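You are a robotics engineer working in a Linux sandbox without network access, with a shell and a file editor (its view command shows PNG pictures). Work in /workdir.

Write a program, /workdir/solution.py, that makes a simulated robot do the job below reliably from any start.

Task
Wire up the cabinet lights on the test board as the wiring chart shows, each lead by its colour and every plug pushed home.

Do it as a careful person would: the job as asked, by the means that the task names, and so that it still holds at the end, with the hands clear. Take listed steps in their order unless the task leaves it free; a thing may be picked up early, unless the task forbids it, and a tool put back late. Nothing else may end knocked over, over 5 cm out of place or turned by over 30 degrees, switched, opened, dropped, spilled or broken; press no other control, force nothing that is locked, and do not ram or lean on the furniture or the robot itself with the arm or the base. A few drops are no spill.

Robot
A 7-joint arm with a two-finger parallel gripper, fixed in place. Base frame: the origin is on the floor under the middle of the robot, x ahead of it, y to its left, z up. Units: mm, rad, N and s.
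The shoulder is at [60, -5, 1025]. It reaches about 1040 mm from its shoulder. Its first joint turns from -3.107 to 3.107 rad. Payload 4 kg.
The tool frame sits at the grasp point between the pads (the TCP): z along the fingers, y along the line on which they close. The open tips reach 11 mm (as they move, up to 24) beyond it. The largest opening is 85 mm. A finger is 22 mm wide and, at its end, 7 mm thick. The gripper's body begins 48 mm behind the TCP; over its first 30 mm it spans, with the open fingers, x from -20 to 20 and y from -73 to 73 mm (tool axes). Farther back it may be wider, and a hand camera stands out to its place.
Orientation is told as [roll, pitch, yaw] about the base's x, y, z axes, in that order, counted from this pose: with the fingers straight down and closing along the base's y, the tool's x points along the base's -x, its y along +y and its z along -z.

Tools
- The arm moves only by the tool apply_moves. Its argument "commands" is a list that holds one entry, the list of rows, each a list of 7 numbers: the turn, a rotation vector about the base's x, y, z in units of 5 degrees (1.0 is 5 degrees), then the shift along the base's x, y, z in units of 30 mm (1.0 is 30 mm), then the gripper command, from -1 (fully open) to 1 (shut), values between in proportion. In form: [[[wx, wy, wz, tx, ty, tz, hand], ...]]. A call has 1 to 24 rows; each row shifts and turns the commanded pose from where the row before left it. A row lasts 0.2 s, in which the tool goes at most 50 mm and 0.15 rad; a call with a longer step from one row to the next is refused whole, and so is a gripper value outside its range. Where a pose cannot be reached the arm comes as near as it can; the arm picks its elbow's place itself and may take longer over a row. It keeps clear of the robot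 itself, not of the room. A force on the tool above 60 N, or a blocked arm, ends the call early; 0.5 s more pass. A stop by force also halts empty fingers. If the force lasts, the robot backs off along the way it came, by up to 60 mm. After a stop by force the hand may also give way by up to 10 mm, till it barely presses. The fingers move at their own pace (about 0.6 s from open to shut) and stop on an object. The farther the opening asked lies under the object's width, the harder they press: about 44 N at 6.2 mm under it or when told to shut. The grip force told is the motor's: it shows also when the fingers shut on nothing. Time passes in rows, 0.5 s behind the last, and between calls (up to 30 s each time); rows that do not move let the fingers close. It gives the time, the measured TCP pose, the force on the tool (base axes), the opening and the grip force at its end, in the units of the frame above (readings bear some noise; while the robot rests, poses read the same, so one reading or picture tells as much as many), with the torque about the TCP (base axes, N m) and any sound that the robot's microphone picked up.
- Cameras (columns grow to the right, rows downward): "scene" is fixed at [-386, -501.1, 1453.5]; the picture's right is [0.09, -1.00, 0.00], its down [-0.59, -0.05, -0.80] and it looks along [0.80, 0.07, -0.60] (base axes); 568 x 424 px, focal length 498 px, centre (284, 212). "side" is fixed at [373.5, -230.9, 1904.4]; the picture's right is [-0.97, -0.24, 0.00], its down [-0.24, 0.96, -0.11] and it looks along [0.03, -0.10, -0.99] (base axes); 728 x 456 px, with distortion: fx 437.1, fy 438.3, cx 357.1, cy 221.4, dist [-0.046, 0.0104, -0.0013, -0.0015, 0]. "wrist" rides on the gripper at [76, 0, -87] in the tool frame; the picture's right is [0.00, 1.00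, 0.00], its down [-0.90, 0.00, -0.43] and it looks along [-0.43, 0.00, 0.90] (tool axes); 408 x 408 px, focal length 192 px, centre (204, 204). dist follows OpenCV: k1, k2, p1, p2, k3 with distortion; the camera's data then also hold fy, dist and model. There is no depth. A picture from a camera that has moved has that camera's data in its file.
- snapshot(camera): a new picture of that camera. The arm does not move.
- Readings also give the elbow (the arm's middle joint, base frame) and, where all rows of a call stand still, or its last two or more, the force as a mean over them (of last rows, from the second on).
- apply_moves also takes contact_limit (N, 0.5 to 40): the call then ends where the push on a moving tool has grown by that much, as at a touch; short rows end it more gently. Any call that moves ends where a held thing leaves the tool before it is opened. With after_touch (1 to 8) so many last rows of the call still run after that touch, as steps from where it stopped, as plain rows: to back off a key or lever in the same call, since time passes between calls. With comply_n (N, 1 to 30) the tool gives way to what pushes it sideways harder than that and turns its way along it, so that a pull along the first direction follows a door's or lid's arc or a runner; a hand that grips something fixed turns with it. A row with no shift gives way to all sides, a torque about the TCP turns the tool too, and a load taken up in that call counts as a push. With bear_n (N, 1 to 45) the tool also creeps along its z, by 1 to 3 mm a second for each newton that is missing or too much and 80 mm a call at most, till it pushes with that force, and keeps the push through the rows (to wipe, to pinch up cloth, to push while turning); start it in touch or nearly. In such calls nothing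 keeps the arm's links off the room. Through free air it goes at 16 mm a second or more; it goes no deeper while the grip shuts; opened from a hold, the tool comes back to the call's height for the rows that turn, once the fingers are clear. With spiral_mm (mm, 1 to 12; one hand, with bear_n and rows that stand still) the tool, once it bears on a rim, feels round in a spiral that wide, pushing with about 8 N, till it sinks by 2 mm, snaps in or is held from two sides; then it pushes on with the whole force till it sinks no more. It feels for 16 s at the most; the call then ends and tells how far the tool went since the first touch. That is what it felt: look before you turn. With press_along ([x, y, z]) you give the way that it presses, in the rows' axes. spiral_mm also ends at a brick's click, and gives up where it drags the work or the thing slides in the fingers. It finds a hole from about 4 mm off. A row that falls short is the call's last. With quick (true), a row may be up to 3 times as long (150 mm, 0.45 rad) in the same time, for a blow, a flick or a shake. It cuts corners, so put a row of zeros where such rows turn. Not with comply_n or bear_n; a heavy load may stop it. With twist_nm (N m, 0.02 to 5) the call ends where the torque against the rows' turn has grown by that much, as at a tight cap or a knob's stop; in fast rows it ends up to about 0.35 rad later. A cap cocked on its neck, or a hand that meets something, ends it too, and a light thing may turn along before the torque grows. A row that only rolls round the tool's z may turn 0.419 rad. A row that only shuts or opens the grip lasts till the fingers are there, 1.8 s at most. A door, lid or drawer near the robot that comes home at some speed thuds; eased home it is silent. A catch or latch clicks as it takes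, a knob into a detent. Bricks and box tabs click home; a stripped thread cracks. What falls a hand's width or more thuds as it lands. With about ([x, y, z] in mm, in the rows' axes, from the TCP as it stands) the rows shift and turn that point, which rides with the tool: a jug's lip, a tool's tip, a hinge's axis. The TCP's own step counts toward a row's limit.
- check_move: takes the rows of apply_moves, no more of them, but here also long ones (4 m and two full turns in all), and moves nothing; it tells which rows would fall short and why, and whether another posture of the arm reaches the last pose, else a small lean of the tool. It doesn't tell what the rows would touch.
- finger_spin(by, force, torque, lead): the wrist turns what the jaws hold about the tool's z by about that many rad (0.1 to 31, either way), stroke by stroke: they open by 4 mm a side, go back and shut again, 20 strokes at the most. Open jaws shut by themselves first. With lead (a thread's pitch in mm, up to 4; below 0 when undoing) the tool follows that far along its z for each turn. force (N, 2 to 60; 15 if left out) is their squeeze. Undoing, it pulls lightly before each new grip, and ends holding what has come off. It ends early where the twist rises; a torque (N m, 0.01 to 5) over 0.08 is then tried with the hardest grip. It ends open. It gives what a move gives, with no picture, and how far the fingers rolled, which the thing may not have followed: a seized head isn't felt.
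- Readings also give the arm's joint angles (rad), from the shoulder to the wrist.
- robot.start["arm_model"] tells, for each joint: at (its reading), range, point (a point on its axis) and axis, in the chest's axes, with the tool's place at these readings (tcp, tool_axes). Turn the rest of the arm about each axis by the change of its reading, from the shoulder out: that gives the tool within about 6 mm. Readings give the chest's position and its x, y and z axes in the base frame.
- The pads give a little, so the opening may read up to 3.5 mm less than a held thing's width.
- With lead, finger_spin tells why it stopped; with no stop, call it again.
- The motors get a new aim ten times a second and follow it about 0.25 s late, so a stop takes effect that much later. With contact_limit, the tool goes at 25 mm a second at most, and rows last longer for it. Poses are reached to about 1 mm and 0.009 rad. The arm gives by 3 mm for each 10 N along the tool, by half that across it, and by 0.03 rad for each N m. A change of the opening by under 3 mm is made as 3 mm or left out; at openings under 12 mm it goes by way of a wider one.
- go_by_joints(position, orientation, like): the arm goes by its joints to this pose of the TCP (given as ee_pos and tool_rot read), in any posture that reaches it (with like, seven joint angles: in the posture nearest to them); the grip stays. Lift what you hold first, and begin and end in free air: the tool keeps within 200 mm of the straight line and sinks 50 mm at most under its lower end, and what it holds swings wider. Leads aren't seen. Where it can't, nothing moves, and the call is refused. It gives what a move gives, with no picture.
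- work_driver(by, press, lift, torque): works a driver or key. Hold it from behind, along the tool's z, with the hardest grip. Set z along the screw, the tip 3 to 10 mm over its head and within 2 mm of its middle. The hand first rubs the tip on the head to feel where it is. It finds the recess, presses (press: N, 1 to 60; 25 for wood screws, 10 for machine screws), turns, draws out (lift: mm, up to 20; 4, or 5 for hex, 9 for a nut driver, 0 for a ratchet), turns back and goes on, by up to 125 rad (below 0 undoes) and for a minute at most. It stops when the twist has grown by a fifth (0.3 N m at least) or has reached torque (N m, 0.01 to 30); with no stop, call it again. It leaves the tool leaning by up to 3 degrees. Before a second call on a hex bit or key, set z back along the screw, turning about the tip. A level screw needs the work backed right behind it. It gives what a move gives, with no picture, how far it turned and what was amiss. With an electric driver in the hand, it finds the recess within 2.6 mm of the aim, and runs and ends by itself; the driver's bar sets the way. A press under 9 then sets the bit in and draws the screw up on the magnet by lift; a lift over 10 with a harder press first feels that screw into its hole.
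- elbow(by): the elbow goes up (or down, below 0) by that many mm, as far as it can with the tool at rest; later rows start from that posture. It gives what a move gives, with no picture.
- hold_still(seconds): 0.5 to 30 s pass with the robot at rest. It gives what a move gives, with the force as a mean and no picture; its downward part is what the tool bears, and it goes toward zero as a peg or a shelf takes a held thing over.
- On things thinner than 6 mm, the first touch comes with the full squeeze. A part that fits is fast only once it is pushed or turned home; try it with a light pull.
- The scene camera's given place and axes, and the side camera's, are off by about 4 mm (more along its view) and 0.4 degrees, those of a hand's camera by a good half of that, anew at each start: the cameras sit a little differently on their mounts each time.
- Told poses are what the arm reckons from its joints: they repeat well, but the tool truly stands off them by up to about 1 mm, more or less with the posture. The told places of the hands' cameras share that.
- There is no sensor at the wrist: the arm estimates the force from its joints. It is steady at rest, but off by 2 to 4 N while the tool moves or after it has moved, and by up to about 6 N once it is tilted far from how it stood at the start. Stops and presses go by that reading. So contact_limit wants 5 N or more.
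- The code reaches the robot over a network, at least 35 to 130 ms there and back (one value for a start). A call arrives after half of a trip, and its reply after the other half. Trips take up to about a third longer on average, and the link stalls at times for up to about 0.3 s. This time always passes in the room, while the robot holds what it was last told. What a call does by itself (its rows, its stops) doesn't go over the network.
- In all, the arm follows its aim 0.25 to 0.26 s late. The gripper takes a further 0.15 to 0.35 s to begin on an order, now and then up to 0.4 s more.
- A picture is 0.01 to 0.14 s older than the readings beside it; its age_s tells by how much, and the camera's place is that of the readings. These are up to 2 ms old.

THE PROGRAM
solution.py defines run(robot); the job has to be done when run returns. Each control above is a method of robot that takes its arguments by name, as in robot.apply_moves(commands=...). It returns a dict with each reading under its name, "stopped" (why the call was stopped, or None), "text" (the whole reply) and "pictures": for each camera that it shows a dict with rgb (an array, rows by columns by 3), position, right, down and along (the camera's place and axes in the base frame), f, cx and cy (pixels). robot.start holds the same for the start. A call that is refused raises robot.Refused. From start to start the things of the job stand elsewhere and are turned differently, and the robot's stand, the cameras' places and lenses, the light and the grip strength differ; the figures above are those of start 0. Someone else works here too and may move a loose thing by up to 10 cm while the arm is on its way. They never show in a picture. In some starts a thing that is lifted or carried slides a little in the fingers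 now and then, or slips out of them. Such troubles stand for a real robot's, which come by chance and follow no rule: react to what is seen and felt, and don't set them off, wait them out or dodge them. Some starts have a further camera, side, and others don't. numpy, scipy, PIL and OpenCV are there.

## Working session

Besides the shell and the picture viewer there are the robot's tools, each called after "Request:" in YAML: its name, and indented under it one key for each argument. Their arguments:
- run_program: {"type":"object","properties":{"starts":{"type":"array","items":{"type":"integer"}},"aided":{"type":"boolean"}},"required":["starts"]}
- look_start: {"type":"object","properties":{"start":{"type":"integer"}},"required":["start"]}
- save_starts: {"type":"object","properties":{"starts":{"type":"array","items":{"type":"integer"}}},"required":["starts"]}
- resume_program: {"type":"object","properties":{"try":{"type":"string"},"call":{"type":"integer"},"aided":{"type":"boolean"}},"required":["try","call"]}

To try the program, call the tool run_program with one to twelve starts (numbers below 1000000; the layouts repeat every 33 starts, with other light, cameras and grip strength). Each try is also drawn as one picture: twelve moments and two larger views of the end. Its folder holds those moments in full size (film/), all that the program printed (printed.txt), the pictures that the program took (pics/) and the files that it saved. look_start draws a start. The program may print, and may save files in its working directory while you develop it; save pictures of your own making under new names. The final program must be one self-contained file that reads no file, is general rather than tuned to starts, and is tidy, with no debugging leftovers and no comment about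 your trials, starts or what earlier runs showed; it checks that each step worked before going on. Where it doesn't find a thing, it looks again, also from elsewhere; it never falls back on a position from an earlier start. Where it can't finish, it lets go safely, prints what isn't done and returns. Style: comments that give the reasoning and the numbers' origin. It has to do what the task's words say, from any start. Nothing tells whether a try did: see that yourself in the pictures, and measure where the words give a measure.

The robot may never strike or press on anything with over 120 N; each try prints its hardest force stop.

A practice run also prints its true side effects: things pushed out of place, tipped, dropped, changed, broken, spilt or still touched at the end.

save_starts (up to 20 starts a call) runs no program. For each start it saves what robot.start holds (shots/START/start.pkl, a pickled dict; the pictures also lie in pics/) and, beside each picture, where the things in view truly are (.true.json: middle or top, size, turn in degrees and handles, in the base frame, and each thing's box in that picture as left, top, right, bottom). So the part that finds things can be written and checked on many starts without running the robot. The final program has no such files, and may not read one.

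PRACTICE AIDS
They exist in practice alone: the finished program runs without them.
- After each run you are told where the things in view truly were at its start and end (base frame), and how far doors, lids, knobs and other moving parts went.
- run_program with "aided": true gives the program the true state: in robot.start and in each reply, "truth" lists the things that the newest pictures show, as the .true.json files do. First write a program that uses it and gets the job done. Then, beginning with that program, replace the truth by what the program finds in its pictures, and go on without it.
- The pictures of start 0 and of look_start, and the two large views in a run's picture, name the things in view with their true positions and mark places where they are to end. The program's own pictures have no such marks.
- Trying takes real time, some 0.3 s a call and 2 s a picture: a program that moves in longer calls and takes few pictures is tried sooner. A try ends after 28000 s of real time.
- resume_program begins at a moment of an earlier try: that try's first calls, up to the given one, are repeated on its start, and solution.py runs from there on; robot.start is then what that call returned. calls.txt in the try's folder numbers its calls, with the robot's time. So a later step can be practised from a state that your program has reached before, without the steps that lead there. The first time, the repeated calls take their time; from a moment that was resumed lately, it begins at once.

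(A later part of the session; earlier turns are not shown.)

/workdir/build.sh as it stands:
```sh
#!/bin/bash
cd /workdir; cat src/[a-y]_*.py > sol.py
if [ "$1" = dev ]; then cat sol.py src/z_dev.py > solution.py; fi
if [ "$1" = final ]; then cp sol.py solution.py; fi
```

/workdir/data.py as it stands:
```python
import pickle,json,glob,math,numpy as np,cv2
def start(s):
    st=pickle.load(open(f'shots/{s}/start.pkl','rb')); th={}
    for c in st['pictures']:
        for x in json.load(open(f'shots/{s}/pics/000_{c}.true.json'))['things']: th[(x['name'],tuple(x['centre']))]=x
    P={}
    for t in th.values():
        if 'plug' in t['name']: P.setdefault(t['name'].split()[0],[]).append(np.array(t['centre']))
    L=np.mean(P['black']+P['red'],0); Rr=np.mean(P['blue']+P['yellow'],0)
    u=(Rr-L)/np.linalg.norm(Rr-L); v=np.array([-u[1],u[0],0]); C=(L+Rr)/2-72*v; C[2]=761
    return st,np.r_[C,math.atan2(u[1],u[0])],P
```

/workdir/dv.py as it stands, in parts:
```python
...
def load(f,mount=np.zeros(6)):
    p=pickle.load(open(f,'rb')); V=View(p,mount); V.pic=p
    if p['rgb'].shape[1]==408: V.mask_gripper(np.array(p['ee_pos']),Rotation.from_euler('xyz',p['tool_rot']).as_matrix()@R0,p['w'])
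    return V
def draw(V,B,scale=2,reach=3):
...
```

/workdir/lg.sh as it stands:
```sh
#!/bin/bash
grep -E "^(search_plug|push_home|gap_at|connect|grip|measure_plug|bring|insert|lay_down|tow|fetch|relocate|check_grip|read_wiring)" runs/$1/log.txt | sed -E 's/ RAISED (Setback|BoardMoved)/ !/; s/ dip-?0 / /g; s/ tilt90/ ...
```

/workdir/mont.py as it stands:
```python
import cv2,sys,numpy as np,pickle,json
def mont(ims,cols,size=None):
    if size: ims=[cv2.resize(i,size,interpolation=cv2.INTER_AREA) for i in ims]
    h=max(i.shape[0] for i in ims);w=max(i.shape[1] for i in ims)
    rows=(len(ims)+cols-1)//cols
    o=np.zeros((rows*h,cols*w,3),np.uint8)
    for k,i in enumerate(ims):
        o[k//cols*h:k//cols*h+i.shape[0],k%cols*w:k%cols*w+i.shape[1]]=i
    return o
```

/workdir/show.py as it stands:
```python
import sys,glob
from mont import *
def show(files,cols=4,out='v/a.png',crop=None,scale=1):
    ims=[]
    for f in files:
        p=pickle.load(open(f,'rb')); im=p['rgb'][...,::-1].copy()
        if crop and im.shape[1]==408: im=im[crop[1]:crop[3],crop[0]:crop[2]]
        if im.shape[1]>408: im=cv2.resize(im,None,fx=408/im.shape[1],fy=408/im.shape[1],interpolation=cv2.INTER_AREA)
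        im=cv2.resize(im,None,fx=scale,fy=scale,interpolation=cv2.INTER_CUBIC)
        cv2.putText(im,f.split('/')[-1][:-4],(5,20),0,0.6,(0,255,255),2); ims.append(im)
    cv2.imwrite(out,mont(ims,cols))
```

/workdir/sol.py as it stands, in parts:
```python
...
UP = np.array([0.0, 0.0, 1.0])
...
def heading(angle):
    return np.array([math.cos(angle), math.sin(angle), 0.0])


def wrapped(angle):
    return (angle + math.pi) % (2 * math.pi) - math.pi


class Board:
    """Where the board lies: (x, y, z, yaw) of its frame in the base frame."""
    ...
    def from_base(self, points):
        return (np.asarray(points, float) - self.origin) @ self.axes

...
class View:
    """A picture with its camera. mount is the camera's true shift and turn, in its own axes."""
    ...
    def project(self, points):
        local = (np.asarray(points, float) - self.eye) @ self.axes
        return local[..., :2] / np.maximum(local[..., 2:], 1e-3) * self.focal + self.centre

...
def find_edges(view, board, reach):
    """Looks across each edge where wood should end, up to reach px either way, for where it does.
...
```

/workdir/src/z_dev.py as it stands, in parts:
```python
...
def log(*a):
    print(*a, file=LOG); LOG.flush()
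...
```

```bash
cd /workdir && for s in 21 22 23 12 31; do echo "=== $s"; ./lg.sh 012_start$s 120 | head -60 | grep -vE "^push_home|^connect" | cut -c1-115 | head -34; done
```

```text
=== 21
grip ([296.2 70.6 6. ] az-0 m0.90) err[-2.3 1.3 -1.7] 0) -> ([-2.23 0. 19.72], -0.0)
gap_at (5) -> 0.76
search_plug (yellow, 194.41) -> ([150.2 -92. 6. ] az-28 m0.88) err[-1.7 0.4 -1.7] 0)
grip ([151.5 -92. 6. ] az-28 m0.91) err[-2. 0.2 -1.7] -0) -> ([-1.74 0. 19.69], -0.0)
gap_at (6) -> 0.59
grip ([387.7 71.2 6. ] az-0 m0.86) err[-1.2 -1.4 -1.7] 1) -> ([-0.84 0. 19.72], -0.0)
gap_at (4) -> 0.28
search_plug (blue, 220.64) -> ([241.9 -83.3 6. ] az-45 m0.84) err[-1.3 -0.2 -1.7] -0)
grip ([241.9 -82.5 6. ] az-45 m0.85) err[-1. 0.1 -1.7] -0) -> ([-1.92 0. 20.13], -0.0)
gap_at (7) -> 0.21
grip ([-387.9 71.8 6. ] az-0 m0.80) err[-1. -1.5 -1.7] 0) -> ([-1.58 0. 19.73], -0.0)
gap_at (0) -> -2.27
search_plug (black, -155.67) -> ([-283.3 -113.4 6. ] az33 m0.75) err[-1.4 -0. -1.7] 1)
measure_plug (black, [-283. -113.2 6. ] az33 m0.75) err[-1.4 -0. -1.7] 1) !("the plug isn't where it was")
grip ([-285.1 -110.3 2.8] az34 dip10 m0.78) err[ 3. 0.5 -4.5] 2) !('there is no room for the fingers beside the plu
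grip ([-284.6 -110.7 3. ] az34 dip11 m0.78) err[ 2.7 0.2 -4.3] 2) !('there is no room for the fingers beside the pl
grip ([-284.8 -110.6 3.2] az34 dip9 m0.78) err[ 2.6 0.2 -4.2] 2) !('there is no room for the fingers beside the plu
grip ([-283.5 -112.4 6. ] az34 m0.78) err[ 0.2 -0.9 -1.8] -0 tilt91) -> ([-1.57 0. 19.87], -0.0001)
gap_at (1) -> -3.09
grip ([-296.7 75. 6. ] az14 m0.89) err[-1.4 -1.5 -1.8] -1) -> ([-1.97 0. 20. ], -0.0)
gap_at (3) -> 0.34
search_plug (red, -168.61) -> ([-226.5 -78. 6. ] az42 m0.90) err[-0.4 0.6 -1.8] 1 tilt89)
grip ([-228.7 -78.1 6. ] az42 m0.91) err[-0.4 0.4 -1.8] -1 tilt89) !('the fingers met something beside the plug')
grip ([-226.7 -81.1 6. ] az43 m0.92) err[-1. -0. -1.8] -0) !('the fingers met something beside the plug')
grip ([-226.5 -81.9 6. ] az44 m0.91) err[-0.9 0.3 -1.8] 0) !('the fingers met something beside the plug')
grip ([-225.2 -82.1 6. ] az44 m0.93) err[ 0.2 0.3 -1.8] 0) !('the fingers met something beside the plug')
grip ([-225. -83.3 6. ] az44 m0.92) err[-0.2 -0.3 -1.8] -0) !('the fingers met something beside the plug')
grip ([-223.5 -84.9 6. ] az45 m0.92) err[-0.2 -0. -1.8] 0) -> ([-1.77 0. 22.8 ], -0.0)
gap_at (2) -> 0.29
=== 22
grip ([296.1 70.6 6. ] az-0 m0.92) err[-0.2 0.1 -1.2] 0) -> ([-2.65 0. 20.36], 0.09)
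gap_at (5) -> 1.09
search_plug (yellow, 194.84) -> ([163.3 -89.2 6. ] az-32 m0.88) err[ 0.4 -0.4 -1.2] 0)
grip ([164.3 -88.4 6. ] az-32 m0.92) err[-0.1 -0.3 -1.2] -1) -> ([-2.22 0. 18.77], -0.0)
gap_at (6) -> 1.19
grip ([387.6 72.5 6. ] az-0 m0.86) err[ 0.3 -1.3 -1.2] 0) -> ([-1.07 0. 22.77], 0.32)
bring (([-1.07 0. 22.77], 0.32), 4) !("the board isn't where it was")
search_plug (blue, 416.28) -> ([240.6 -79.7 6. ] az-29 m0.81) err[ 0.9 0. -1.2] 3)
grip ([240.5 -80.9 6. ] az-31 m0.87) err[ 0.4 -0.2 -1.2] 1) -> ([-2.85 0. 19.38], -0.0)
gap_at (4) -> 0.52
search_plug (blue, 221.14) -> ([ 86.3 -51.6 6. ] az-15 m0.88) err[ 0.2 0. -1.1] 1 tilt88)
grip ([ 86.6 -50.7 6. ] az-15 m0.88) err[ 0.5 -0.6 -1.1] 1 tilt88) !('there is no room for the fingers beside the p
grip ([ 87. -50.5 6. ] az-15 m0.87) err[ 0.6 -0.6 -1.1] 2 tilt88) !('there is no room for the fingers beside the pl
grip ([ 86.2 -50.7 6. ] az-15 m0.88) err[ 0.4 -0.2 -1.1] 2 tilt88) !('there is no room for the fingers beside the p
grip ([ 86.6 -50.4 6. ] az-16 m0.89) err[ 0.7 -0.6 -1.1] 1 tilt88) !('there is no room for the fingers beside the p
grip ([ 86.4 -50.4 6. ] az-15 m0.87) err[ 0.6 -0.3 -1.1] 2 tilt88) !('there is no room for the fingers beside the p
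grip ([ 86.5 -50.7 6. ] az-15 m0.87) err[ 0.5 -0.5 -1. ] 2 tilt88) !('there is no room for the fingers beside the p
grip ([ 86.7 -50.7 6. ] az-15 m0.87) err[ 0.4 -0.1 -1. ] 2 tilt88) !('there is no room for the fingers beside the p
grip ([ 86.8 -50.4 6. ] az-15 m0.87) err[ 0.7 -0.5 -1.1] 2 tilt88) !('there is no room for the fingers beside the p
grip ([-297.2 71.5 6. ] az0 m0.91) err[-0.2 -0.5 -1.1] -0) -> ([-2.29 0. 19.26], -0.0)
gap_at (3) -> 0.61
search_plug (red, -168.54) -> ([-136.8 -100.4 6. ] az40 m0.90) err[-0.5 -0.9 -1.1] -0)
grip ([-137.2 -101.3 6. ] az41 m0.92) err[-0.8 0.4 -1.1] 1) -> ([-1.9 0. 18.97], -0.0)
gap_at (2) -> 0.5
grip ([-388.3 71.2 6. ] az0 m0.86) err[-0.2 -1. -1.1] -0) -> ([-1.92 0. 19.57], -0.0)
gap_at (1) -> -2.58
search_plug (black, -267.13) -> ([-262. -79.5 6. ] az41 m0.82) err[-0.5 -0.2 -1.1] -1)
measure_plug (black, [-262. -79.5 6. ] az41 m0.82) err[-0.5 -0.2 -1.1] -1) !("the board isn't where it was")
grip ([-261.6 -79.8 6. ] az41 m0.85) err[-0.4 -1.1 -1.1] 1) -> ([-1.9 0. 18.86], -0.0)
gap_at (0) -> -3.63
=== 23
grip ([295.9 70.4 6. ] az-0 m0.90) err[-1.6 -0.5 -0.4] -0) -> ([-2.02 0. 18.73], -0.0)
gap_at (5) -> 0.71
search_plug (yellow, 194.81) -> ([ 129.9 -147.9 -15. ] az-55 m0.89) err[-0.4 -0.3 -0.4] 0, [ 129.5 -147.7 -15. ] az
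grip ([ 129.3 -148.5 -15. ] az-54 m0.89) err[-0.9 0.2 -0.4] 1) !('there is no room for the fingers beside the plug'
grip ([ 129.5 -148.3 -15. ] az-54 m0.90) err[-1.1 0.2 -0.4] 1) !('there is no room for the fingers beside the plug'
grip ([ 129.1 -148.1 -15. ] az-54 m0.89) err[-1. 0.3 -0.4] 1) !('there is no room for the fingers beside the plug')
grip ([ 129.6 -148.3 -15. ] az-54 m0.90) err[-0.9 0.1 -0.4] 1) !('there is no room for the fingers beside the plug'
measure_plug (yellow, [ 129.9 -148.4 -15. ] az-55 m0.89) err[-0.8 -0.2 -0.4] -0) !("the board isn't where it was")
grip ([ 129.5 -148.6 -15. ] az-54 m0.89) err[-1.1 0.2 -0.4] 1) !('there is no room for the fingers beside the plug'
grip ([ 129.7 -148.2 -15. ] az-54 m0.90) err[-0.9 0.3 -0.4] 1) !('there is no room for the fingers beside the plug'
grip ([387.6 71.4 6. ] az-0 m0.86) err[-0.8 -0.7 -0.4] -0) -> ([-1.61 0. 20.57], 0.14)
gap_at (4) -> 0.24
search_plug (blue, 220.88) -> ([243.5 -88.2 6. ] az-46 m0.84) err[-0.3 -1. -0.4] 0)
grip ([243.6 -87. 6. ] az-46 m0.87) err[-0.1 -0.7 -0.4] -1) -> ([-2.09 0. 19.16], -0.0)
gap_at (7) -> 0.22
grip ([-388.3 71.7 6. ] az0 m0.78) err[ 0.6 -0.8 -0.4] -1) -> ([-2.52 0. 18.78], -0.0)
gap_at (0) -> -2.16
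search_plug (black, -124.0) -> ([-270.5 -145.5 -15. ] az49 m0.75) err[-1.1 -1.6 -0.4] 0, [-134. -198.1 -15. ] az-82
measure_plug (black, [ 19.9 -182.5 -15. ] az89 m0.73) err[109.9 34.3 -0.4] 145) !("the plug isn't where it was")
grip ([-296.3 75.7 6. ] az13 m0.91) err[-1. 0. -0.4] 1) -> ([-2.54 0. 18.98], -0.0)
gap_at (3) -> 0.43
search_plug (red, -168.33) -> ([-219.3 -60.7 6. ] az46 m0.83) err[-1.1 -1.1 -0.4] -0)
grip ([-220.4 -60.9 6. ] az46 m0.81) err[-0.7 -1.2 -0.4] -0) !('there is no room for the fingers beside the plug')
grip ([-220.3 -60.7 6. ] az46 m0.79) err[-0.7 -1.1 -0.4] -0) !('there is no room for the fingers beside the plug')
grip ([-220.4 -61.3 6. ] az46 m0.80) err[-0.9 -0.8 -0.4] -0) !('there is no room for the fingers beside the plug')
grip ([-220. -61.2 6. ] az46 m0.80) err[-0.9 -1.2 -0.4] -0) !('there is no room for the fingers beside the plug')
grip ([-220.6 -61.3 6. ] az46 m0.81) err[-0.8 -0.8 -0.4] -0) !('there is no room for the fingers beside the plug')
grip ([-220.4 -61.7 6. ] az46 m0.80) err[-1. -0.9 -0.4] -0) !('there is no room for the fingers beside the plug')
grip ([-220.2 -61.6 6. ] az46 m0.80) err[-0.8 -1. -0.4] -0) !('there is no room for the fingers beside the plug')
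=== 12
grip ([295.6 70.4 6. ] az-0 m0.91) err[-1.6 0.7 -1.4] -0) -> ([-1.83 0. 19.44], -0.0)
gap_at (5) -> 1.3
search_plug (yellow, 194.2) -> ([ 124.6 -146.8 -15. ] az-55 m0.84) err[-0.2 0. -1.3] 0, [ 124.4 -147.4 -15. ] az-55
grip ([ 124.2 -147.5 -15. ] az-54 m0.88) err[-0.5 0.5 -1.3] 1) !('there is no room for the fingers beside the plug'
grip ([ 124.2 -147.9 -15. ] az-54 m0.88) err[-0.7 0.4 -1.3] 1) !('there is no room for the fingers beside the plug'
grip ([ 124.2 -147.3 -15. ] az-54 m0.88) err[-0.4 0.7 -1.3] 1) !('there is no room for the fingers beside the plug'
grip ([ 124.1 -147.6 -15. ] az-53 m0.87) err[-0.6 0.7 -1.3] 2) !('there is no room for the fingers beside the plug'
grip ([ 124.1 -147.8 -15. ] az-53 m0.88) err[-0.3 0.9 -1.3] 2) !('there is no room for the fingers beside the plug'
grip ([ 123.9 -147.9 -15. ] az-54 m0.88) err[-0.5 0.7 -1.3] 1) !('there is no room for the fingers beside the plug'
grip ([ 123.7 -148.2 -15. ] az-54 m0.88) err[-0.6 0.7 -1.3] 1) !('there is no room for the fingers beside the plug'
grip ([386.2 71. 6. ] az0 m0.88) err[-0.5 -0.6 -1.3] -1) -> ([-1.68 0. 19.5 ], -0.0)
gap_at (4) -> 0.51
search_plug (blue, 220.52) -> ([243.9 -85.1 6. ] az-45 m0.84) err[-0.7 0.1 -1.3] -0)
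grip ([244. -84.1 6. ] az-45 m0.87) err[-0.8 -0.6 -1.3] 1) -> ([-1.82 0. 19.38], -0.0)
gap_at (7) -> 0.46
grip ([-296.9 71.4 6. ] az0 m0.90) err[-0.7 0.3 -1.3] -1) -> ([-1.66 0. 19.49], -0.0)
gap_at (3) -> 1.02
search_plug (red, -168.58) -> ([-164.4 -94.8 6. ] az50 m0.91) err[-0.3 0.3 -1.3] -0)
measure_plug (red, [-164.4 -94.8 6. ] az50 m0.91) err[-0.3 0.3 -1.3] -0) !("the board isn't where it was")
grip ([-164.8 -94.8 6. ] az50 m0.92) err[-0.7 0.8 -1.2] -0) -> ([-1.8 0. 19.45], -0.0)
gap_at (2) -> 0.45
grip ([-388.3 71.1 6. ] az1 m0.78) err[-1. -0.6 -1.3] -0) -> ([-1.88 0. 22.29], 0.22)
bring (([-1.88 0. 22.29], 0.22), 1) !("the board isn't where it was")
search_plug (black, -415.11) -> ([-242.2 -98.6 6. ] az47 m0.84) err[-1.2 -0.4 -1.3] -0 tilt91)
measure_plug (black, [-242.2 -98.6 6. ] az47 m0.84) err[-1.2 -0.4 -1.3] -0 tilt91) !("the board isn't where it was"
grip ([-241. -98.7 6. ] az47 m0.81) err[-0.4 -0.5 -1.3] 1 tilt92) -> ([-1.67 0. 19.46], -0.0)
gap_at (1) -> -2.07
search_plug (black, -267.05) -> ([-69.1 -54.3 6. ] az2 m0.74) err[-0.1 1. -2.3] 1 tilt87)
grip ([-68.9 -53.6 6. ] az2 m0.79) err[-0.1 0.3 -2.3] 1 tilt87) !('there is no room for the fingers beside the plug
grip ([-68. -53.3 6. ] az2 m0.78) err[ 0. 0.3 -2.3] 1 tilt87) !('there is no room for the fingers beside the plug')
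grip ([-68.5 -53.9 6. ] az2 m0.83) err[-0.4 0.4 -2.3] 1 tilt87) !('there is no room for the fingers beside the plug
grip ([-68.7 -54.8 6. ] az2 m0.80) err[-1.1 0.5 -2.3] 1 tilt87) !('there is no room for the fingers beside the plug
grip ([-68.5 -54.1 6. ] az2 m0.78) err[-0.3 0.2 -2.3] 1 tilt87) !('there is no room for the fingers beside the plug
grip ([-68.6 -53.9 6. ] az2 m0.79) err[-0.5 0.3 -2.3] 1 tilt87) !('there is no room for the fingers beside the plug
=== 31
grip ([296.3 70.4 6. ] az-1 m0.92) err[-1.4 -0.1 -0.3] 0) -> ([-2.35 0. 22.35], 0.3)
bring (([-2.35 0. 22.35], 0.3), 5) !("the board isn't where it was")
search_plug (yellow, 324.83) -> ([ 136.3 -104.2 6. ] az-43 m0.89) err[-1.8 -0.5 -0.3] 2)
grip ([ 136.5 -103.3 6. ] az-45 m0.90) err[-2. -0.1 -0.3] -0) -> ([-1.79 0. 18.78], -0.0)
gap_at (5) -> 0.81
search_plug (yellow, 194.42) -> ([ 15. -47.3 6. ] az-3 m0.85) err[ 0.4 0.5 -0.3] -0 tilt88)
grip ([ 15.4 -46.7 6. ] az-3 m0.85) err[ 0.6 0.1 -0.3] -0 tilt89) -> ([-2.27 0. 18.71], 0.0)
gap_at (6) -> 1.02
grip ([386.8 72.2 6. ] az-0 m0.83) err[ 0.1 0.5 -0.3] -1) -> ([-0.26 0. 24.5 ], 0.53)
gap_at (4) -> 0.64
search_plug (blue, 220.6) !("the hand didn't get where it should")
grip ([-296.7 71. 6. ] az0 m0.92) err[-0.8 0.9 -0.3] -0) -> ([-2.48 0. 19.21], 0.04)
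gap_at (3) -> 0.48
search_plug (red, -168.56) -> ([-134.7 -105.1 6. ] az41 m0.90) err[ 0.1 -0.2 -0.3] -1)
grip ([-135. -105.3 6. ] az42 m0.92) err[-0.6 -0.1 -0.3] -1) -> ([-2.5 0. 20.21], -0.0)
gap_at (2) -> -0.0389
grip ([-387.7 70.4 6. ] az0 m0.78) err[-1.6 0.1 -0.3] 0) -> ([-2.66 0. 20.69], 0.14)
gap_at (1) -> -2.33
search_plug (black, -280.11) -> ([-245.8 -96.9 6. ] az38 m0.82) err[ 0.3 0.9 -0.3] 0)
measure_plug (black, [-245.8 -96.9 6. ] az38 m0.82) err[ 0.3 0.9 -0.3] 0) !("the board isn't where it was")
grip ([-244.7 -98.9 6. ] az38 m0.81) err[-1.1 -0.5 -0.3] 0) -> ([-1.43 0. 19.43], -0.0)
gap_at (0) -> -2.0
```

```bash
cd /workdir && grep -E "^\s+\[(7[0-9]|8[0-9]|9[0-9]|10[0-5])\]" runs/012_start31/log.txt | grep -v pic | cut -c1-150; python3 -c "
import pickle
st=pickle.load(open('shots/31/start.pkl','rb')); m=st['arm_model']
for k,v in m.items(): print(k,v)
"
```

```text
  [70] apply t128.5 [146.1 -58.9  55.6] F [-1.3  0.6 -2.2] w 11.9 q [-0.8  1.   0.7  1.2  2.6 -1.1  0.8] 
  [71] apply t129.6 [145.9 -52.2  38.8] F [-1.   1.1 -0.6] w 11.9 q [-0.8  1.   0.7  1.2  2.5 -1.1  0.8] 
  [73] apply t134.2 [146.3 -34.2  38.5] F [ 0.8 -1.9 -1.5] w 11.9 q [-0.8  1.   0.7  1.1  2.5 -1.2  0.7] stopped in row 20: the force on the tool chan
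  [74] apply t136.1 [145.7 -33.6  38.7] F [ 0.2 -0.5 -1.5] w 27.9 q [-0.8  1.   0.7  1.1  2.5 -1.2  0.7] 
  [75] apply t137.3 [145.8 -34.   96. ] F [-0.4 -0.  -1.4] w 27.9 q [-0.8  1.   0.7  1.1  2.6 -1.3  0.7] 
  [76] apply t138.7 [146.7  55.8  91.1] F [ 0.4  1.  -1.3] w 27.9 q [-0.9  1.2  0.7  0.5  2.5 -1.5  0.5] 
  [78] apply t141.6 [339.5  59.9  98.7] F [-0.3  0.9 -3.1] w 27.9 q [-1.2  1.1  0.5  0.8  2.3 -1.   1. ] 
  [80] apply t144.1 [387.2  60.8  69.4] F [ 0.5  1.9 -1.2] w 27.9 q [-1.3  1.3  0.5  0.5  2.2 -1.1  1. ] 
  [82] apply t147.1 [388.5  60.8  71.1] F [ 0.   1.3 -2.7] w 27.9 q [-1.3  1.3  0.5  0.5  2.2 -1.1  1. ] 
  [83] apply t147.9 [386.6  58.4  67.3] F [ 1.2  0.8 -2.5] w 27.9 q [-1.3  1.2  0.5  0.6  2.2 -1.1  1. ] 
  [84] apply t148.9 [386.3  60.3  70.2] F [-0.   1.  -1.3] w 27.9 q [-1.3  1.2  0.5  0.6  2.2 -1.1  1. ] 
  [85] apply t151.3 [387.2  59.6  26.6] F [-0.4  0.6 -2.1] w 27.9 q [-1.3  1.3  0.5  0.6  2.2 -1.   1.1] 
  [86] apply t153.2 [387.2  59.7  27. ] F [ 0.1  0.7 -1.4] w 11.9 q [-1.3  1.3  0.5  0.6  2.2 -1.   1.1] 
  [87] apply t154.4 [386.8  59.3  72.1] F [ 0.8  0.5 -2. ] w 11.9 q [-1.3  1.2  0.5  0.5  2.2 -1.1  1. ] 
  [88] apply t155.8 [386.4 -32.3  74.3] F [-0.9  0.7 -1.6] w 11.9 q [-1.4  1.   0.4  1.   2.2 -0.9  1.4] 
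  [89] apply t157.0 [357.9 -82.7  71.5] F [ 0.6  1.2 -2.8] w 11.9 q [-1.4  0.9  0.4  1.3  2.2 -0.8  1.5] 
  [90] apply t159.6 [ 81.5 -70.5  72.9] F [ 1.8  0.9 -2.6] w 11.9 q [-1.   0.6  0.1  1.9  1.9 -0.3  1.6] 
  [92] apply t161.3 [ 25.9 -69.2  57.5] F [ 0.6  0.1 -1. ] w 11.9 q [-1.   0.6 -0.   2.   1.6 -0.1  1.8] 
  [93] apply t162.3 [ 26.3 -62.1  41.5] F [ 0.1  0.3 -1.3] w 11.9 q [-1.   0.7 -0.   2.   1.3 -0.1  2.1] 
  [94] apply t163.2 [ 26.2 -62.3  41.3] F [ 0.3  1.9 -1.7] w 11.9 q [-1.   0.7 -0.   2.   1.4 -0.2  2.1] 
  [96] apply t166.9 [ 26.2 -50.3  40. ] F [ 0.2 -2.2 -2.2] w 11.9 q [-1.   0.7 -0.   1.9  1.6 -0.1  1.8] stopped in row 15: the force on the tool chan
  [97] apply t170.5 [ 25.8 -45.9  39.9] F [ 1.8 -1.1 -1.3] w 11.9 q [-1.   0.7 -0.1  1.9  1.6 -0.1  1.8] stopped in row 13: the force on the tool chan
  [98] apply t172.3 [ 25.4 -45.   40.8] F [-0.6  0.6 -3.4] w 27.9 q [-1.   0.7 -0.1  1.9  1.4 -0.1  2. ] 
  [99] apply t173.7 [ 25.7 -45.3  95.5] F [-0.1 -0.1 -3.6] w 27.9 q [-1.4  0.7 -0.7  1.9  1.2  0.3  2.4] 
  [100] apply t175.8 [26.  57.9 87.6] F [-0.2 -1.2  0.3] w 27.9 q [-1.1  1.2 -0.8  0.6  0.8  1.5  3. ] 
  [102] apply t178.3 [140.9   8.3 134.9] F [ 0.9 -1.2  0.1] w 27.9 q [-1.3  1.4 -1.9  0.7  1.7  1.9  3.1] 
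  [103] apply t179.2 [145.7   6.  137.6] F [-0.6 -0.1 -0.3] w 27.9 q [-1.3  1.4 -1.9  0.7  1.7  1.9  3.1] 
  [104] apply t180.0 [151.1   3.2 138.6] F [ 0.  -1.  -1.6] w 27.9 q [-1.3  1.4 -1.9  0.7  1.7  1.9  3.1] 
  [105] apply t181.4 [151.1   3.2 138.5] F [ 0.  -1.1 -1.6] w 27.9 q [-1.3  1.4 -1.9  0.7  1.7  1.9  3.1] 
at [-0.8765, 0.31782, 0.01833, 1.46939, -0.00593, 1.35455, -2.24659]
range [[-3.05433, 3.05433], [-2.19911, 2.19911], [-3.05433, 3.05433], [0.03491, 2.53073], [-3.05433, 3.05433], [-2.04204, 2.04204], [-3.05433, 3.05433]]
point [[60.0, 0.0, -128.4], [55.9, -3.4, 0.0], [93.0, -58.0, 199.8], [140.1, -104.6, 399.6], [272.3, -259.5, 354.8], [337.2, -340.1, 332.1], [337.3, -339.9, 164.6]]
axis [[0.0, 0.0, 1.0], [0.7685, 0.6398, 0.0], [-0.2, 0.2402, -0.9499], [0.7796, 0.6263, -0.0057], [-0.6107, 0.7622, 0.2148], [0.7804, 0.6253, 0.0001], [0.0, -0.0002, 1.0]]
slides [False, False, False, False, False, False, False]
tcp [337.3, -339.9, 22.6]
tool_axes [[-1.0, 0.0002, 0.0], [0.0002, 1.0, 0.0002], [0.0, 0.0002, -1.0]]
```

```bash
cd /workdir && grep -ih -oE "sound[^\"]{0,60}|click[^\"]{0,40}|thud[^\"]{0,30}" runs/012_*/calls.txt | sort | uniq -c | head; head -c 600 runs/012_start20/calls.txt; echo; for s in 011_start18 012_start20 012_start21 012_start22 012_start23 012_start12 012_start31; do echo == $s; grep -E "TRUE in hand|^grip.*->" runs/$s/log.txt | sed -E 's/^grip.*-> \(\[([^]]*)\].*/\nG \1 |/; s/ +TRUE in hand \[([^]]*)\].*tilt ([0-9]+) yaw (-?[0-9]+)/ \1 t\2 |/' | tr -d '\n' | sed 's/G /\nG /g' | tr -s ' ' | cut -c1-110; echo; done
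```

```text
1 3.1 s apply_moves
2 18.5 s go_by_joints
3 19.9 s apply_moves
4 22.6 s apply_moves
5 22.7 s snapshot
6 27.8 s apply_moves
7 27.9 s snapshot
8 31.7 s apply_moves
9 31.8 s snapshot
10 33.7 s apply_moves
11 33.8 s snapshot
12 37.0 s apply_moves
13 37.1 s snapshot
14 39.0 s apply_moves
15 39.1 s snapshot
16 50.9 s apply_moves
17 50.9 s snapshot
18 52.8 s apply_moves
19 52.9 s snapshot
20 55.0 s apply_moves
21 58.1 s apply_moves
22 60.1 s apply_moves
23 61.3 s apply_moves
24 62.6 s apply_moves
25 63.6 s apply_moves
26 66.4 s apply_moves
27 67.3 s apply_moves
28 67.4 s snapshot
29 68.7 s apply_move
== 011_start18

G -2.36 0. 23.32 | -3.6 0.2 23.9 t90 | -3.2 -0.1 23.9 t90 |
G -0.09 0. 25.31 | -0.4 0.3 25.5 t90 | 0.1 0.4 25.3 t90 |
G -1.8 0. 19.43 | -1.9 -0.2 18.7 t90 | -1.8 0. 18.8 t91 |
G -1.77 0. 18.86 | -3.1 -0.2 19.1 t90 | -2.7 0.1 19.3 t89 |
G -2.04 0. 19.16 | -2.9 0.5 18.4 t90 | -2.6 0.2 18.7 t90 |
G -2.18 0. 19.73 | -3.5 0.2 19.9 t90 | -3. 0.3 20.1 t90 |
G -2.16 0. 18.6 | -4. 0.1 18.5 t90 | -3.1 -0.1 17.8 t90 |

== 012_start20

G -1.86 0. 19.91 | -4.8 0. 16.2 t89 | -4.2 -0.3 16.9 t89 |
G -2.41 0. 20.19 | -5.6 -0.3 18.3 t89 | -5.6 -0.2 17.9 t90 |
G -2.02 0. 20.92 | -3.4 0.1 19.6 t90 | -2.7 0. 19. t90 |
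G -2.34 0. 19.84 | -3.8 -0.3 17.1 t90 | -3.2 -0.2 17.4 t91 |
G -1.75 0. 19.86 | -4.6 -0.2 18.4 t90 | -4.8 -0. 18.2 t90 |
G -1.82 0. 20.06 | -3.1 0.2 18.5 t90 | -3.3 0.1 18. t90 |
G -1.55 0. 19.95 | -3.2 -0.4 18.2 t90 | -3.2 -0.2 17.9 t89 |
G -1.54 0. 19.85 | -3.4 0.1 17.6 t90 | -3.9 0.2 17.8 t90 |

== 012_start21

G -2.23 0. 19.72 | -4.5 0.8 17.6 t90 | -4.4 0.3 18. t90 |
G -1.74 0. 19.69 | -3. 0.2 17.9 t91 | -3.5 0.8 18.6 t91 |
G -0.84 0. 19.72 | -2.2 1.1 18. t90 | -1.8 0.4 17.9 t90 |
G -1.92 0. 20.13 | -3. 0.8 18.4 t90 | -2.4 0.5 18.1 t90 |
G -1.58 0. 19.73 | -2.6 0.6 17.9 t90 | -3.1 0.3 18.3 t90 |
G -1.57 0. 19.87 | -1.4 0.6 17.9 t91 | -1.6 0.9 17.7 t91 |
G -1.97 0. 20. | -4.7 0.3 18.2 t89 | -4.1 0.3 17.9 t89 |
G -1.77 0. 22.8 | -1.2 0.3 20.7 t89 | -1.5 0.9 21.1 t90 |

== 012_start22

G -2.65 0. 20.36 | -3.2 0.1 18.9 t90 | -2.9 0.1 18.8 t90 |
G -2.22 0. 18.77 | -2.9 0.2 17.8 t90 | -2.2 0.4 18. t90 |
G -1.07 0. 22.77 | -1. 0.9 21.8 t90 |
G -2.85 0. 19.38 | -2.6 0.6 18.1 t90 | -2.4 0. 18.2 t91 |
G -2.29 0. 19.26 | -2.7 -0.1 17.5 t90 | -2.5 0.4 17.9 t91 |
G -1.9 0. 18.97 | -2.5 -0. 17.9 t90 | -2.3 0.2 17.8 t90 |
G -1.92 0. 19.57 | -2.7 0.4 17.8 t90 | -2.8 0.1 18.2 t90 |
G -1.9 0. 18.86 | -1.8 -0.1 17.6 t91 | -2.2 -0.2 17.8 t90 |

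== 012_start23

G -2.02 0. 18.73 | -3.1 0.7 18.2 t90 | -3.3 0.2 17.4 t90 |
G -1.61 0. 20.57 | -1.9 1.2 20.1 t90 | -2. 0.5 20.3 t89 |
G -2.09 0. 19.16 | -2.8 1.1 18.9 t91 | -2.1 0.7 18.8 t90 |
G -2.52 0. 18.78 | -2.3 1.1 18.2 t90 | -2.8 1. 18.5 t91 |
G -2.54 0. 18.98 | -3.4 0.4 18.3 t90 | -3.3 1.1 18.6 t90 |

== 012_start12

G -1.83 0. 19.44 | -3.3 -0.7 18.2 t91 | -3.5 -0.2 17.7 t91 |
G -1.68 0. 19.5 | -2.2 0.1 18.5 t90 | -2.3 0.3 18.3 t91 |
G -1.82 0. 19.38 | -2. 0.7 18.4 t89 | -2.8 -0.5 18.1 t89 |
G -1.66 0. 19.49 | -3. -0.1 17.9 t89 | -2.6 0.6 17.7 t90 |
G -1.8 0. 19.45 | -2.8 -0.2 17.5 t90 | -3.2 -0.3 18. t90 |
G -1.88 0. 22.29 | -3.5 0.2 21.4 t90 |
G -1.67 0. 19.46 | -2. 0.3 18.1 t91 | -2.3 0.4 18.4 t91 |

== 012_start31

G -2.35 0. 22.35 | -3.4 0.2 22.9 t90 |
G -1.79 0. 18.78 | -3.1 0.6 18.6 t90 | -3.4 -0.3 18.7 t90 |
G -2.27 0. 18.71 | -1.9 -0.9 17.4 t89 | -1.2 -0. 18.5 t89 |
G -0.26 0. 24.5 | -1.4 0.4 24.7 t94 | 0.6 1. 25.1 t94 |
G -2.48 0. 19.21 | -3.1 0.1 18.6 t90 | -3.3 -0.1 19. t90 |
G -2.5 0. 20.21 | -2.9 0. 19.5 t90 | -3.2 -0.6 20.1 t90 |
G -2.66 0. 20.69 | -4.5 0.1 19.5 t90 | -4.5 -0.1 20.8 t93 |
G -1.43 0. 19.43 | -3.4 -0.2 19. t90 | -3.2 -0.5 18.8 t90 |
```

```bash
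cd /workdir && cat > sc.py <<'E'
import pickle,glob,sys,numpy as np
for d in sorted(glob.glob(sys.argv[1])):
    seen={}
    for f in sorted(glob.glob(d+'/*.pkl')):
        p=pickle.load(open(f,'rb'))
        for t in (p.get('truth') or []):
            if 'plug' in t['name'] or 'lead' in t['name']: continue
            c=np.array(t.get('centre',t.get('top',[0,0,0])),float); k=t['name']
            if k in seen and np.linalg.norm(c-seen[k][0])>2.5 and np.linalg.norm(c-seen[k][0])<150: print(d,f[-22:],k,seen[k][0],'->',c,seen[k][1],t.get('yaw'))
            seen[k]=(c,t.get('yaw'))
    print(d,list(seen))
E
python3 sc.py 'runs/01[12]*'; python3 -c "
from show import *
show(['runs/012_start20/010_insert.pkl','runs/012_start20/049_insert.pkl','runs/012_start20/009_bring.pkl'],3,'v/a.png',(104,104,304,304),2.5)
import cv2
ims=[cv2.imread('shots/%d/pics/000_scene.png'%s) for s in (0,20)]
cv2.imwrite('v/b.png',np.hstack(ims))"
```

```text
runs/011_start18 ['light test board', 'wiring chart', 'laser bracket', 'laser pole crank']
runs/012_start12 ['light test board', 'wiring chart']
runs/012_start20 ['light test board', 'wiring chart']
runs/012_start21 ['light test board', 'wiring chart']
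runs/012_start22 ['wiring chart', 'light test board']
runs/012_start23 ['light test board', 'wiring chart']
runs/012_start31 ['light test board', 'wiring chart', 'laser bracket', 'laser pole crank']
```

View /workdir/v/a.png

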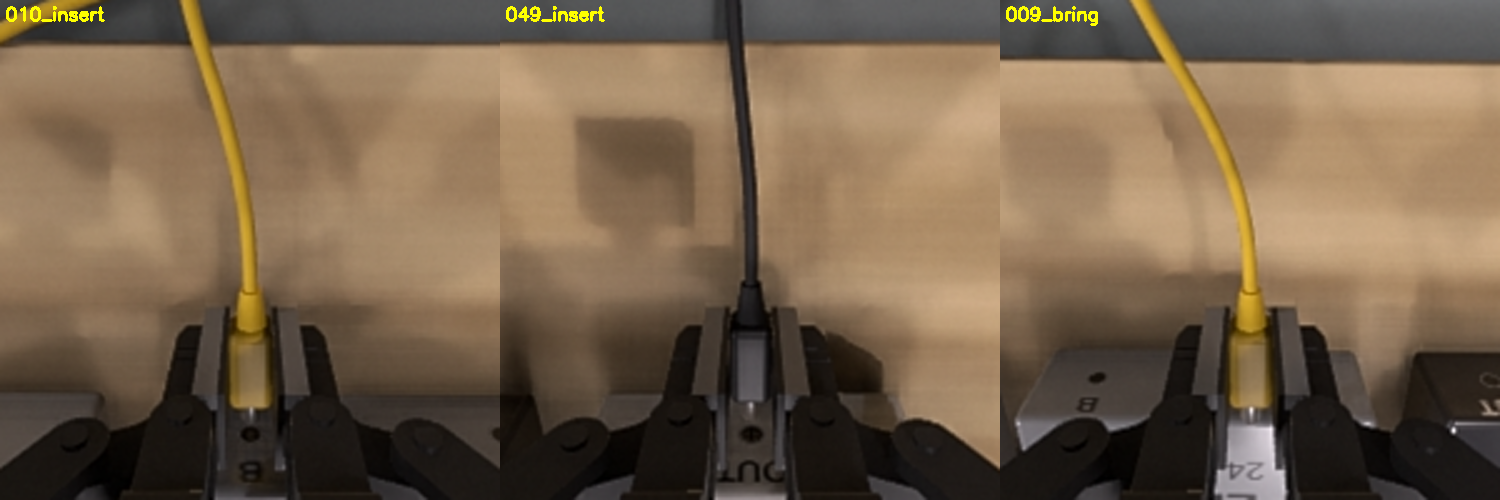

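View /workdir/v/b.png

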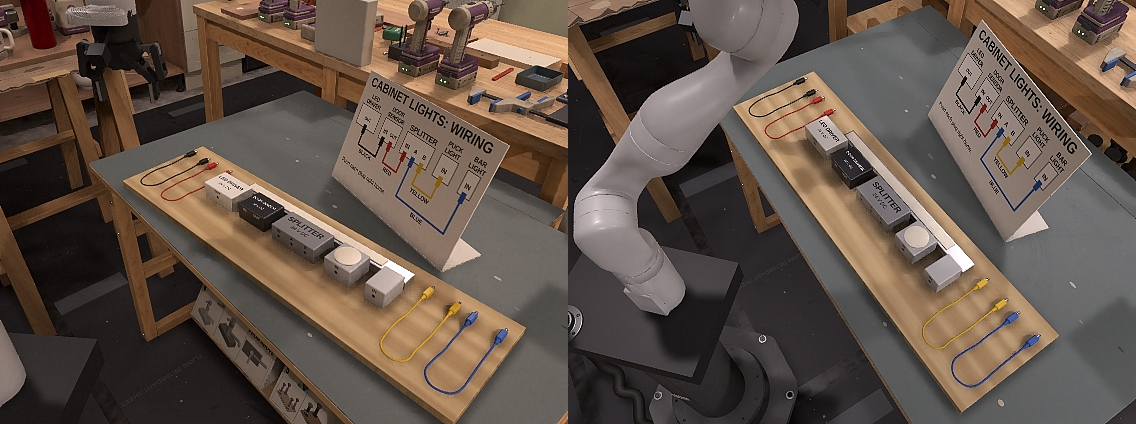

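```bash
cd /workdir && ./build.sh && cat > t4.py <<'E'
from dv import *
import re
ims=[]
for d in sorted(glob.glob('runs/012_*')):
    L=open(d+'/log.txt').read().split('\n'); pic=None
    for l in L:
        m=re.search(r'pic (\d+) (\w+)',l)
        if m: pic='%s/%03d_%s.pkl'%(d,int(m[1]),m[2])
        m=re.match(r'fit_board.*\], ([\d.]+), (\d+)\)',l)
        if m and float(m[1])<0.45:
            p=pickle.load(open(pic,'rb')); V=load(pic,p['mount']); B=Board(p['board'])
            rows,n=find_edges(V,B,3); print(pic,m[1],m[2],n,len(rows))
            if len(ims)<6: ims.append(draw(V,B,1.25))
cv2.imwrite('v/a.png',mont(ims,3))
E
python3 t4.py
```

```text
runs/012_start12/134_measure_plug.pkl 0.39 2 74 51
runs/012_start12/136_measure_plug.pkl 0.28 2 74 49
runs/012_start12/138_measure_plug.pkl 0.43 2 74 48
runs/012_start12/145_bring.pkl 0.32 2 87 60
runs/012_start12/149_measure_plug.pkl 0.37 1 72 51
runs/012_start22/020_bring.pkl 0.38 4 97 58
runs/012_start22/070_measure_plug.pkl 0.33 1 91 72
runs/012_start23/050_measure_plug.pkl 0.41 0 52 42
runs/012_start23/063_measure_plug.pkl 0.41 0 53 41
runs/012_start23/076_measure_plug.pkl 0.4 0 52 41
runs/012_start23/181_measure_plug.pkl 0.05 1 41 28
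runs/012_start31/009_bring.pkl 0.37 4 99 70
runs/012_start31/034_measure_plug.pkl 0.4 2 84 55
runs/012_start31/045_measure_plug.pkl 0.35 1 96 76
```

View /workdir/v/a.png

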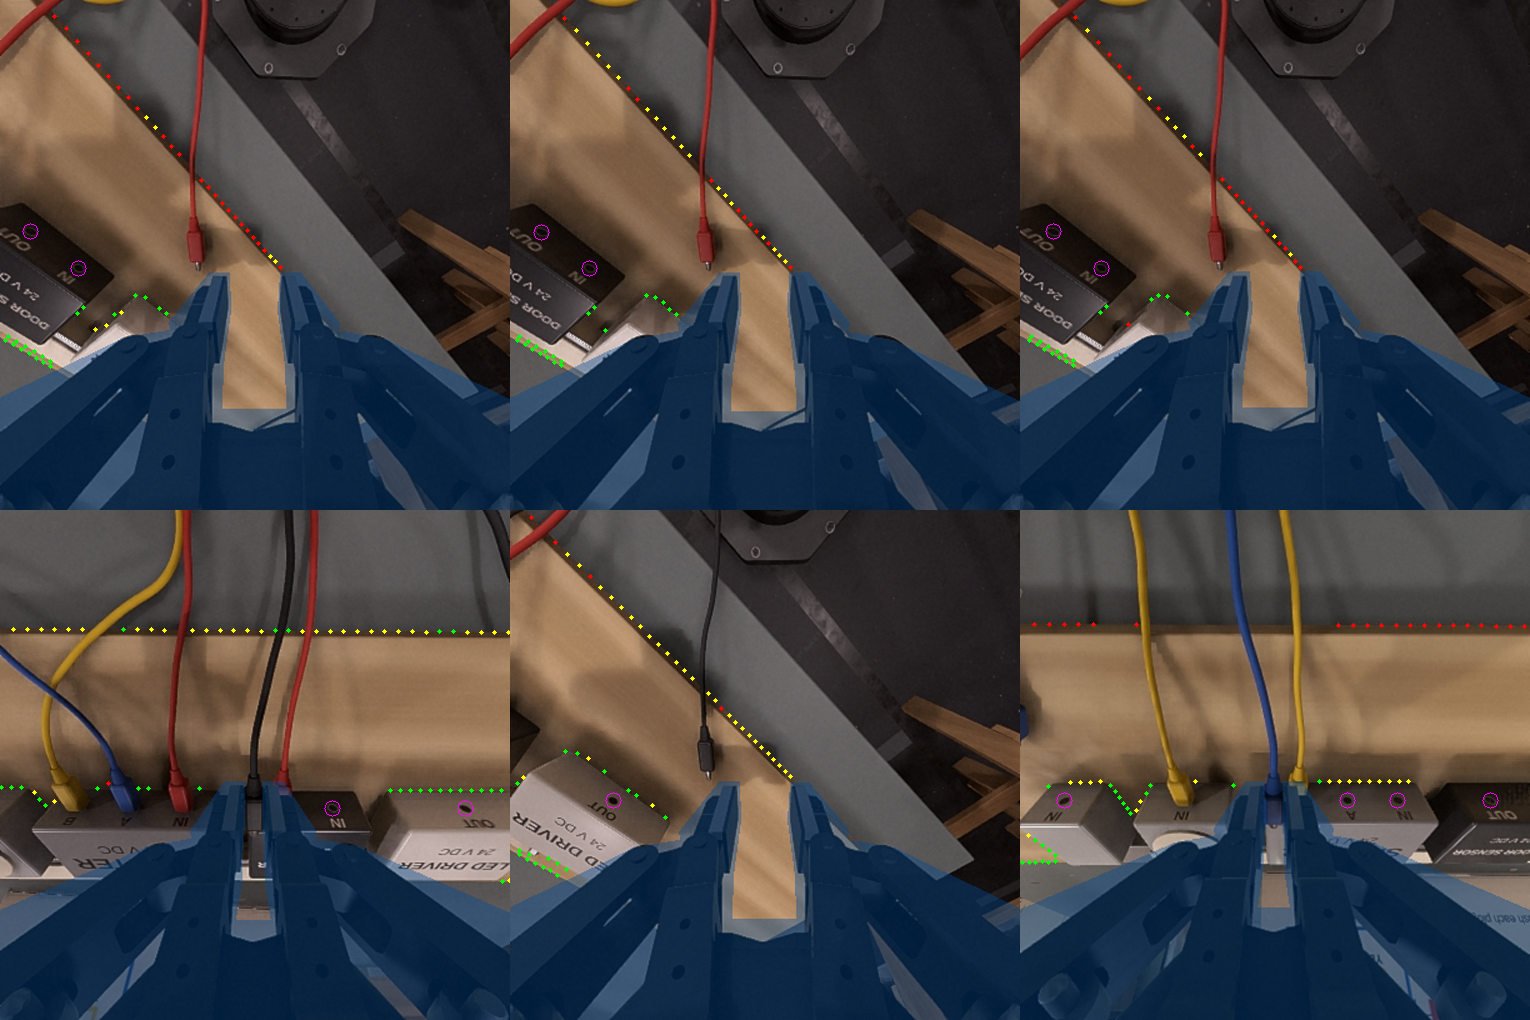

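```bash
cd /workdir && cat > t5.py <<'E'
from dv import *
import json
acc=[]
for s in range(33):
    st,B,P=start(s)
    T=[t for t in json.load(open(f'shots/{s}/pics/000_scene.true.json'))['things'] if 'chart' in t['name']]
    if not T: print(s,'no chart'); continue
    t=T[0]; b=Board(B)
    print(s,b.from_base(t['centre']).round(),round(math.degrees(wrapped(math.radians(t['yaw'])-b.yaw))),t.get('box'),end=' | ')
    if s==0: print(t)
    V=View(st['pictures']['scene']); yaw=math.radians(t['yaw']); lean=math.radians(20)
    ex=heading(yaw); up=heading(yaw+math.pi/2)*math.sin(lean)+UP*math.cos(lean)
    a,h=np.meshgrid(np.arange(-240,240,1.),np.arange(180,-180,-1.))
    px=V.project(np.array(t['centre'])+a[...,None]*ex+h[...,None]*up).astype(np.float32)
    acc.append(cv2.remap(V.rgb,px[...,0],px[...,1],cv2.INTER_CUBIC)[...,::-1].clip(0,255).astype(np.uint8))
cv2.imwrite('v/a.png',mont(acc[:6],3))
E
python3 t5.py
```

```text
0 no chart
1 no chart
2 [-48. 265. 116.] -4 [304, 7, 488, 227] | 3 no chart
4 no chart
5 [-76. 302. 116.] -14 [77, 160, 174, 362] | 6 no chart
7 no chart
8 no chart
9 [ -6. 287. 116.] 7 [318, 28, 479, 212] | 10 no chart
11 no chart
12 [ 82. 284. 116.] -9 [328, 60, 518, 278] | 13 [ 50. 261. 116.] -2 [148, 51, 332, 242] | 14 no chart
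15 no chart
16 no chart
17 no chart
18 no chart
19 no chart
20 no chart
21 no chart
22 no chart
23 no chart
24 no chart
25 [-37. 283. 116.] 3 [284, 101, 401, 236] | 26 no chart
27 no chart
28 no chart
29 no chart
30 [-102.  309.  116.] -5 [50, 87, 227, 298] | 31 no chart
32 no chart
```

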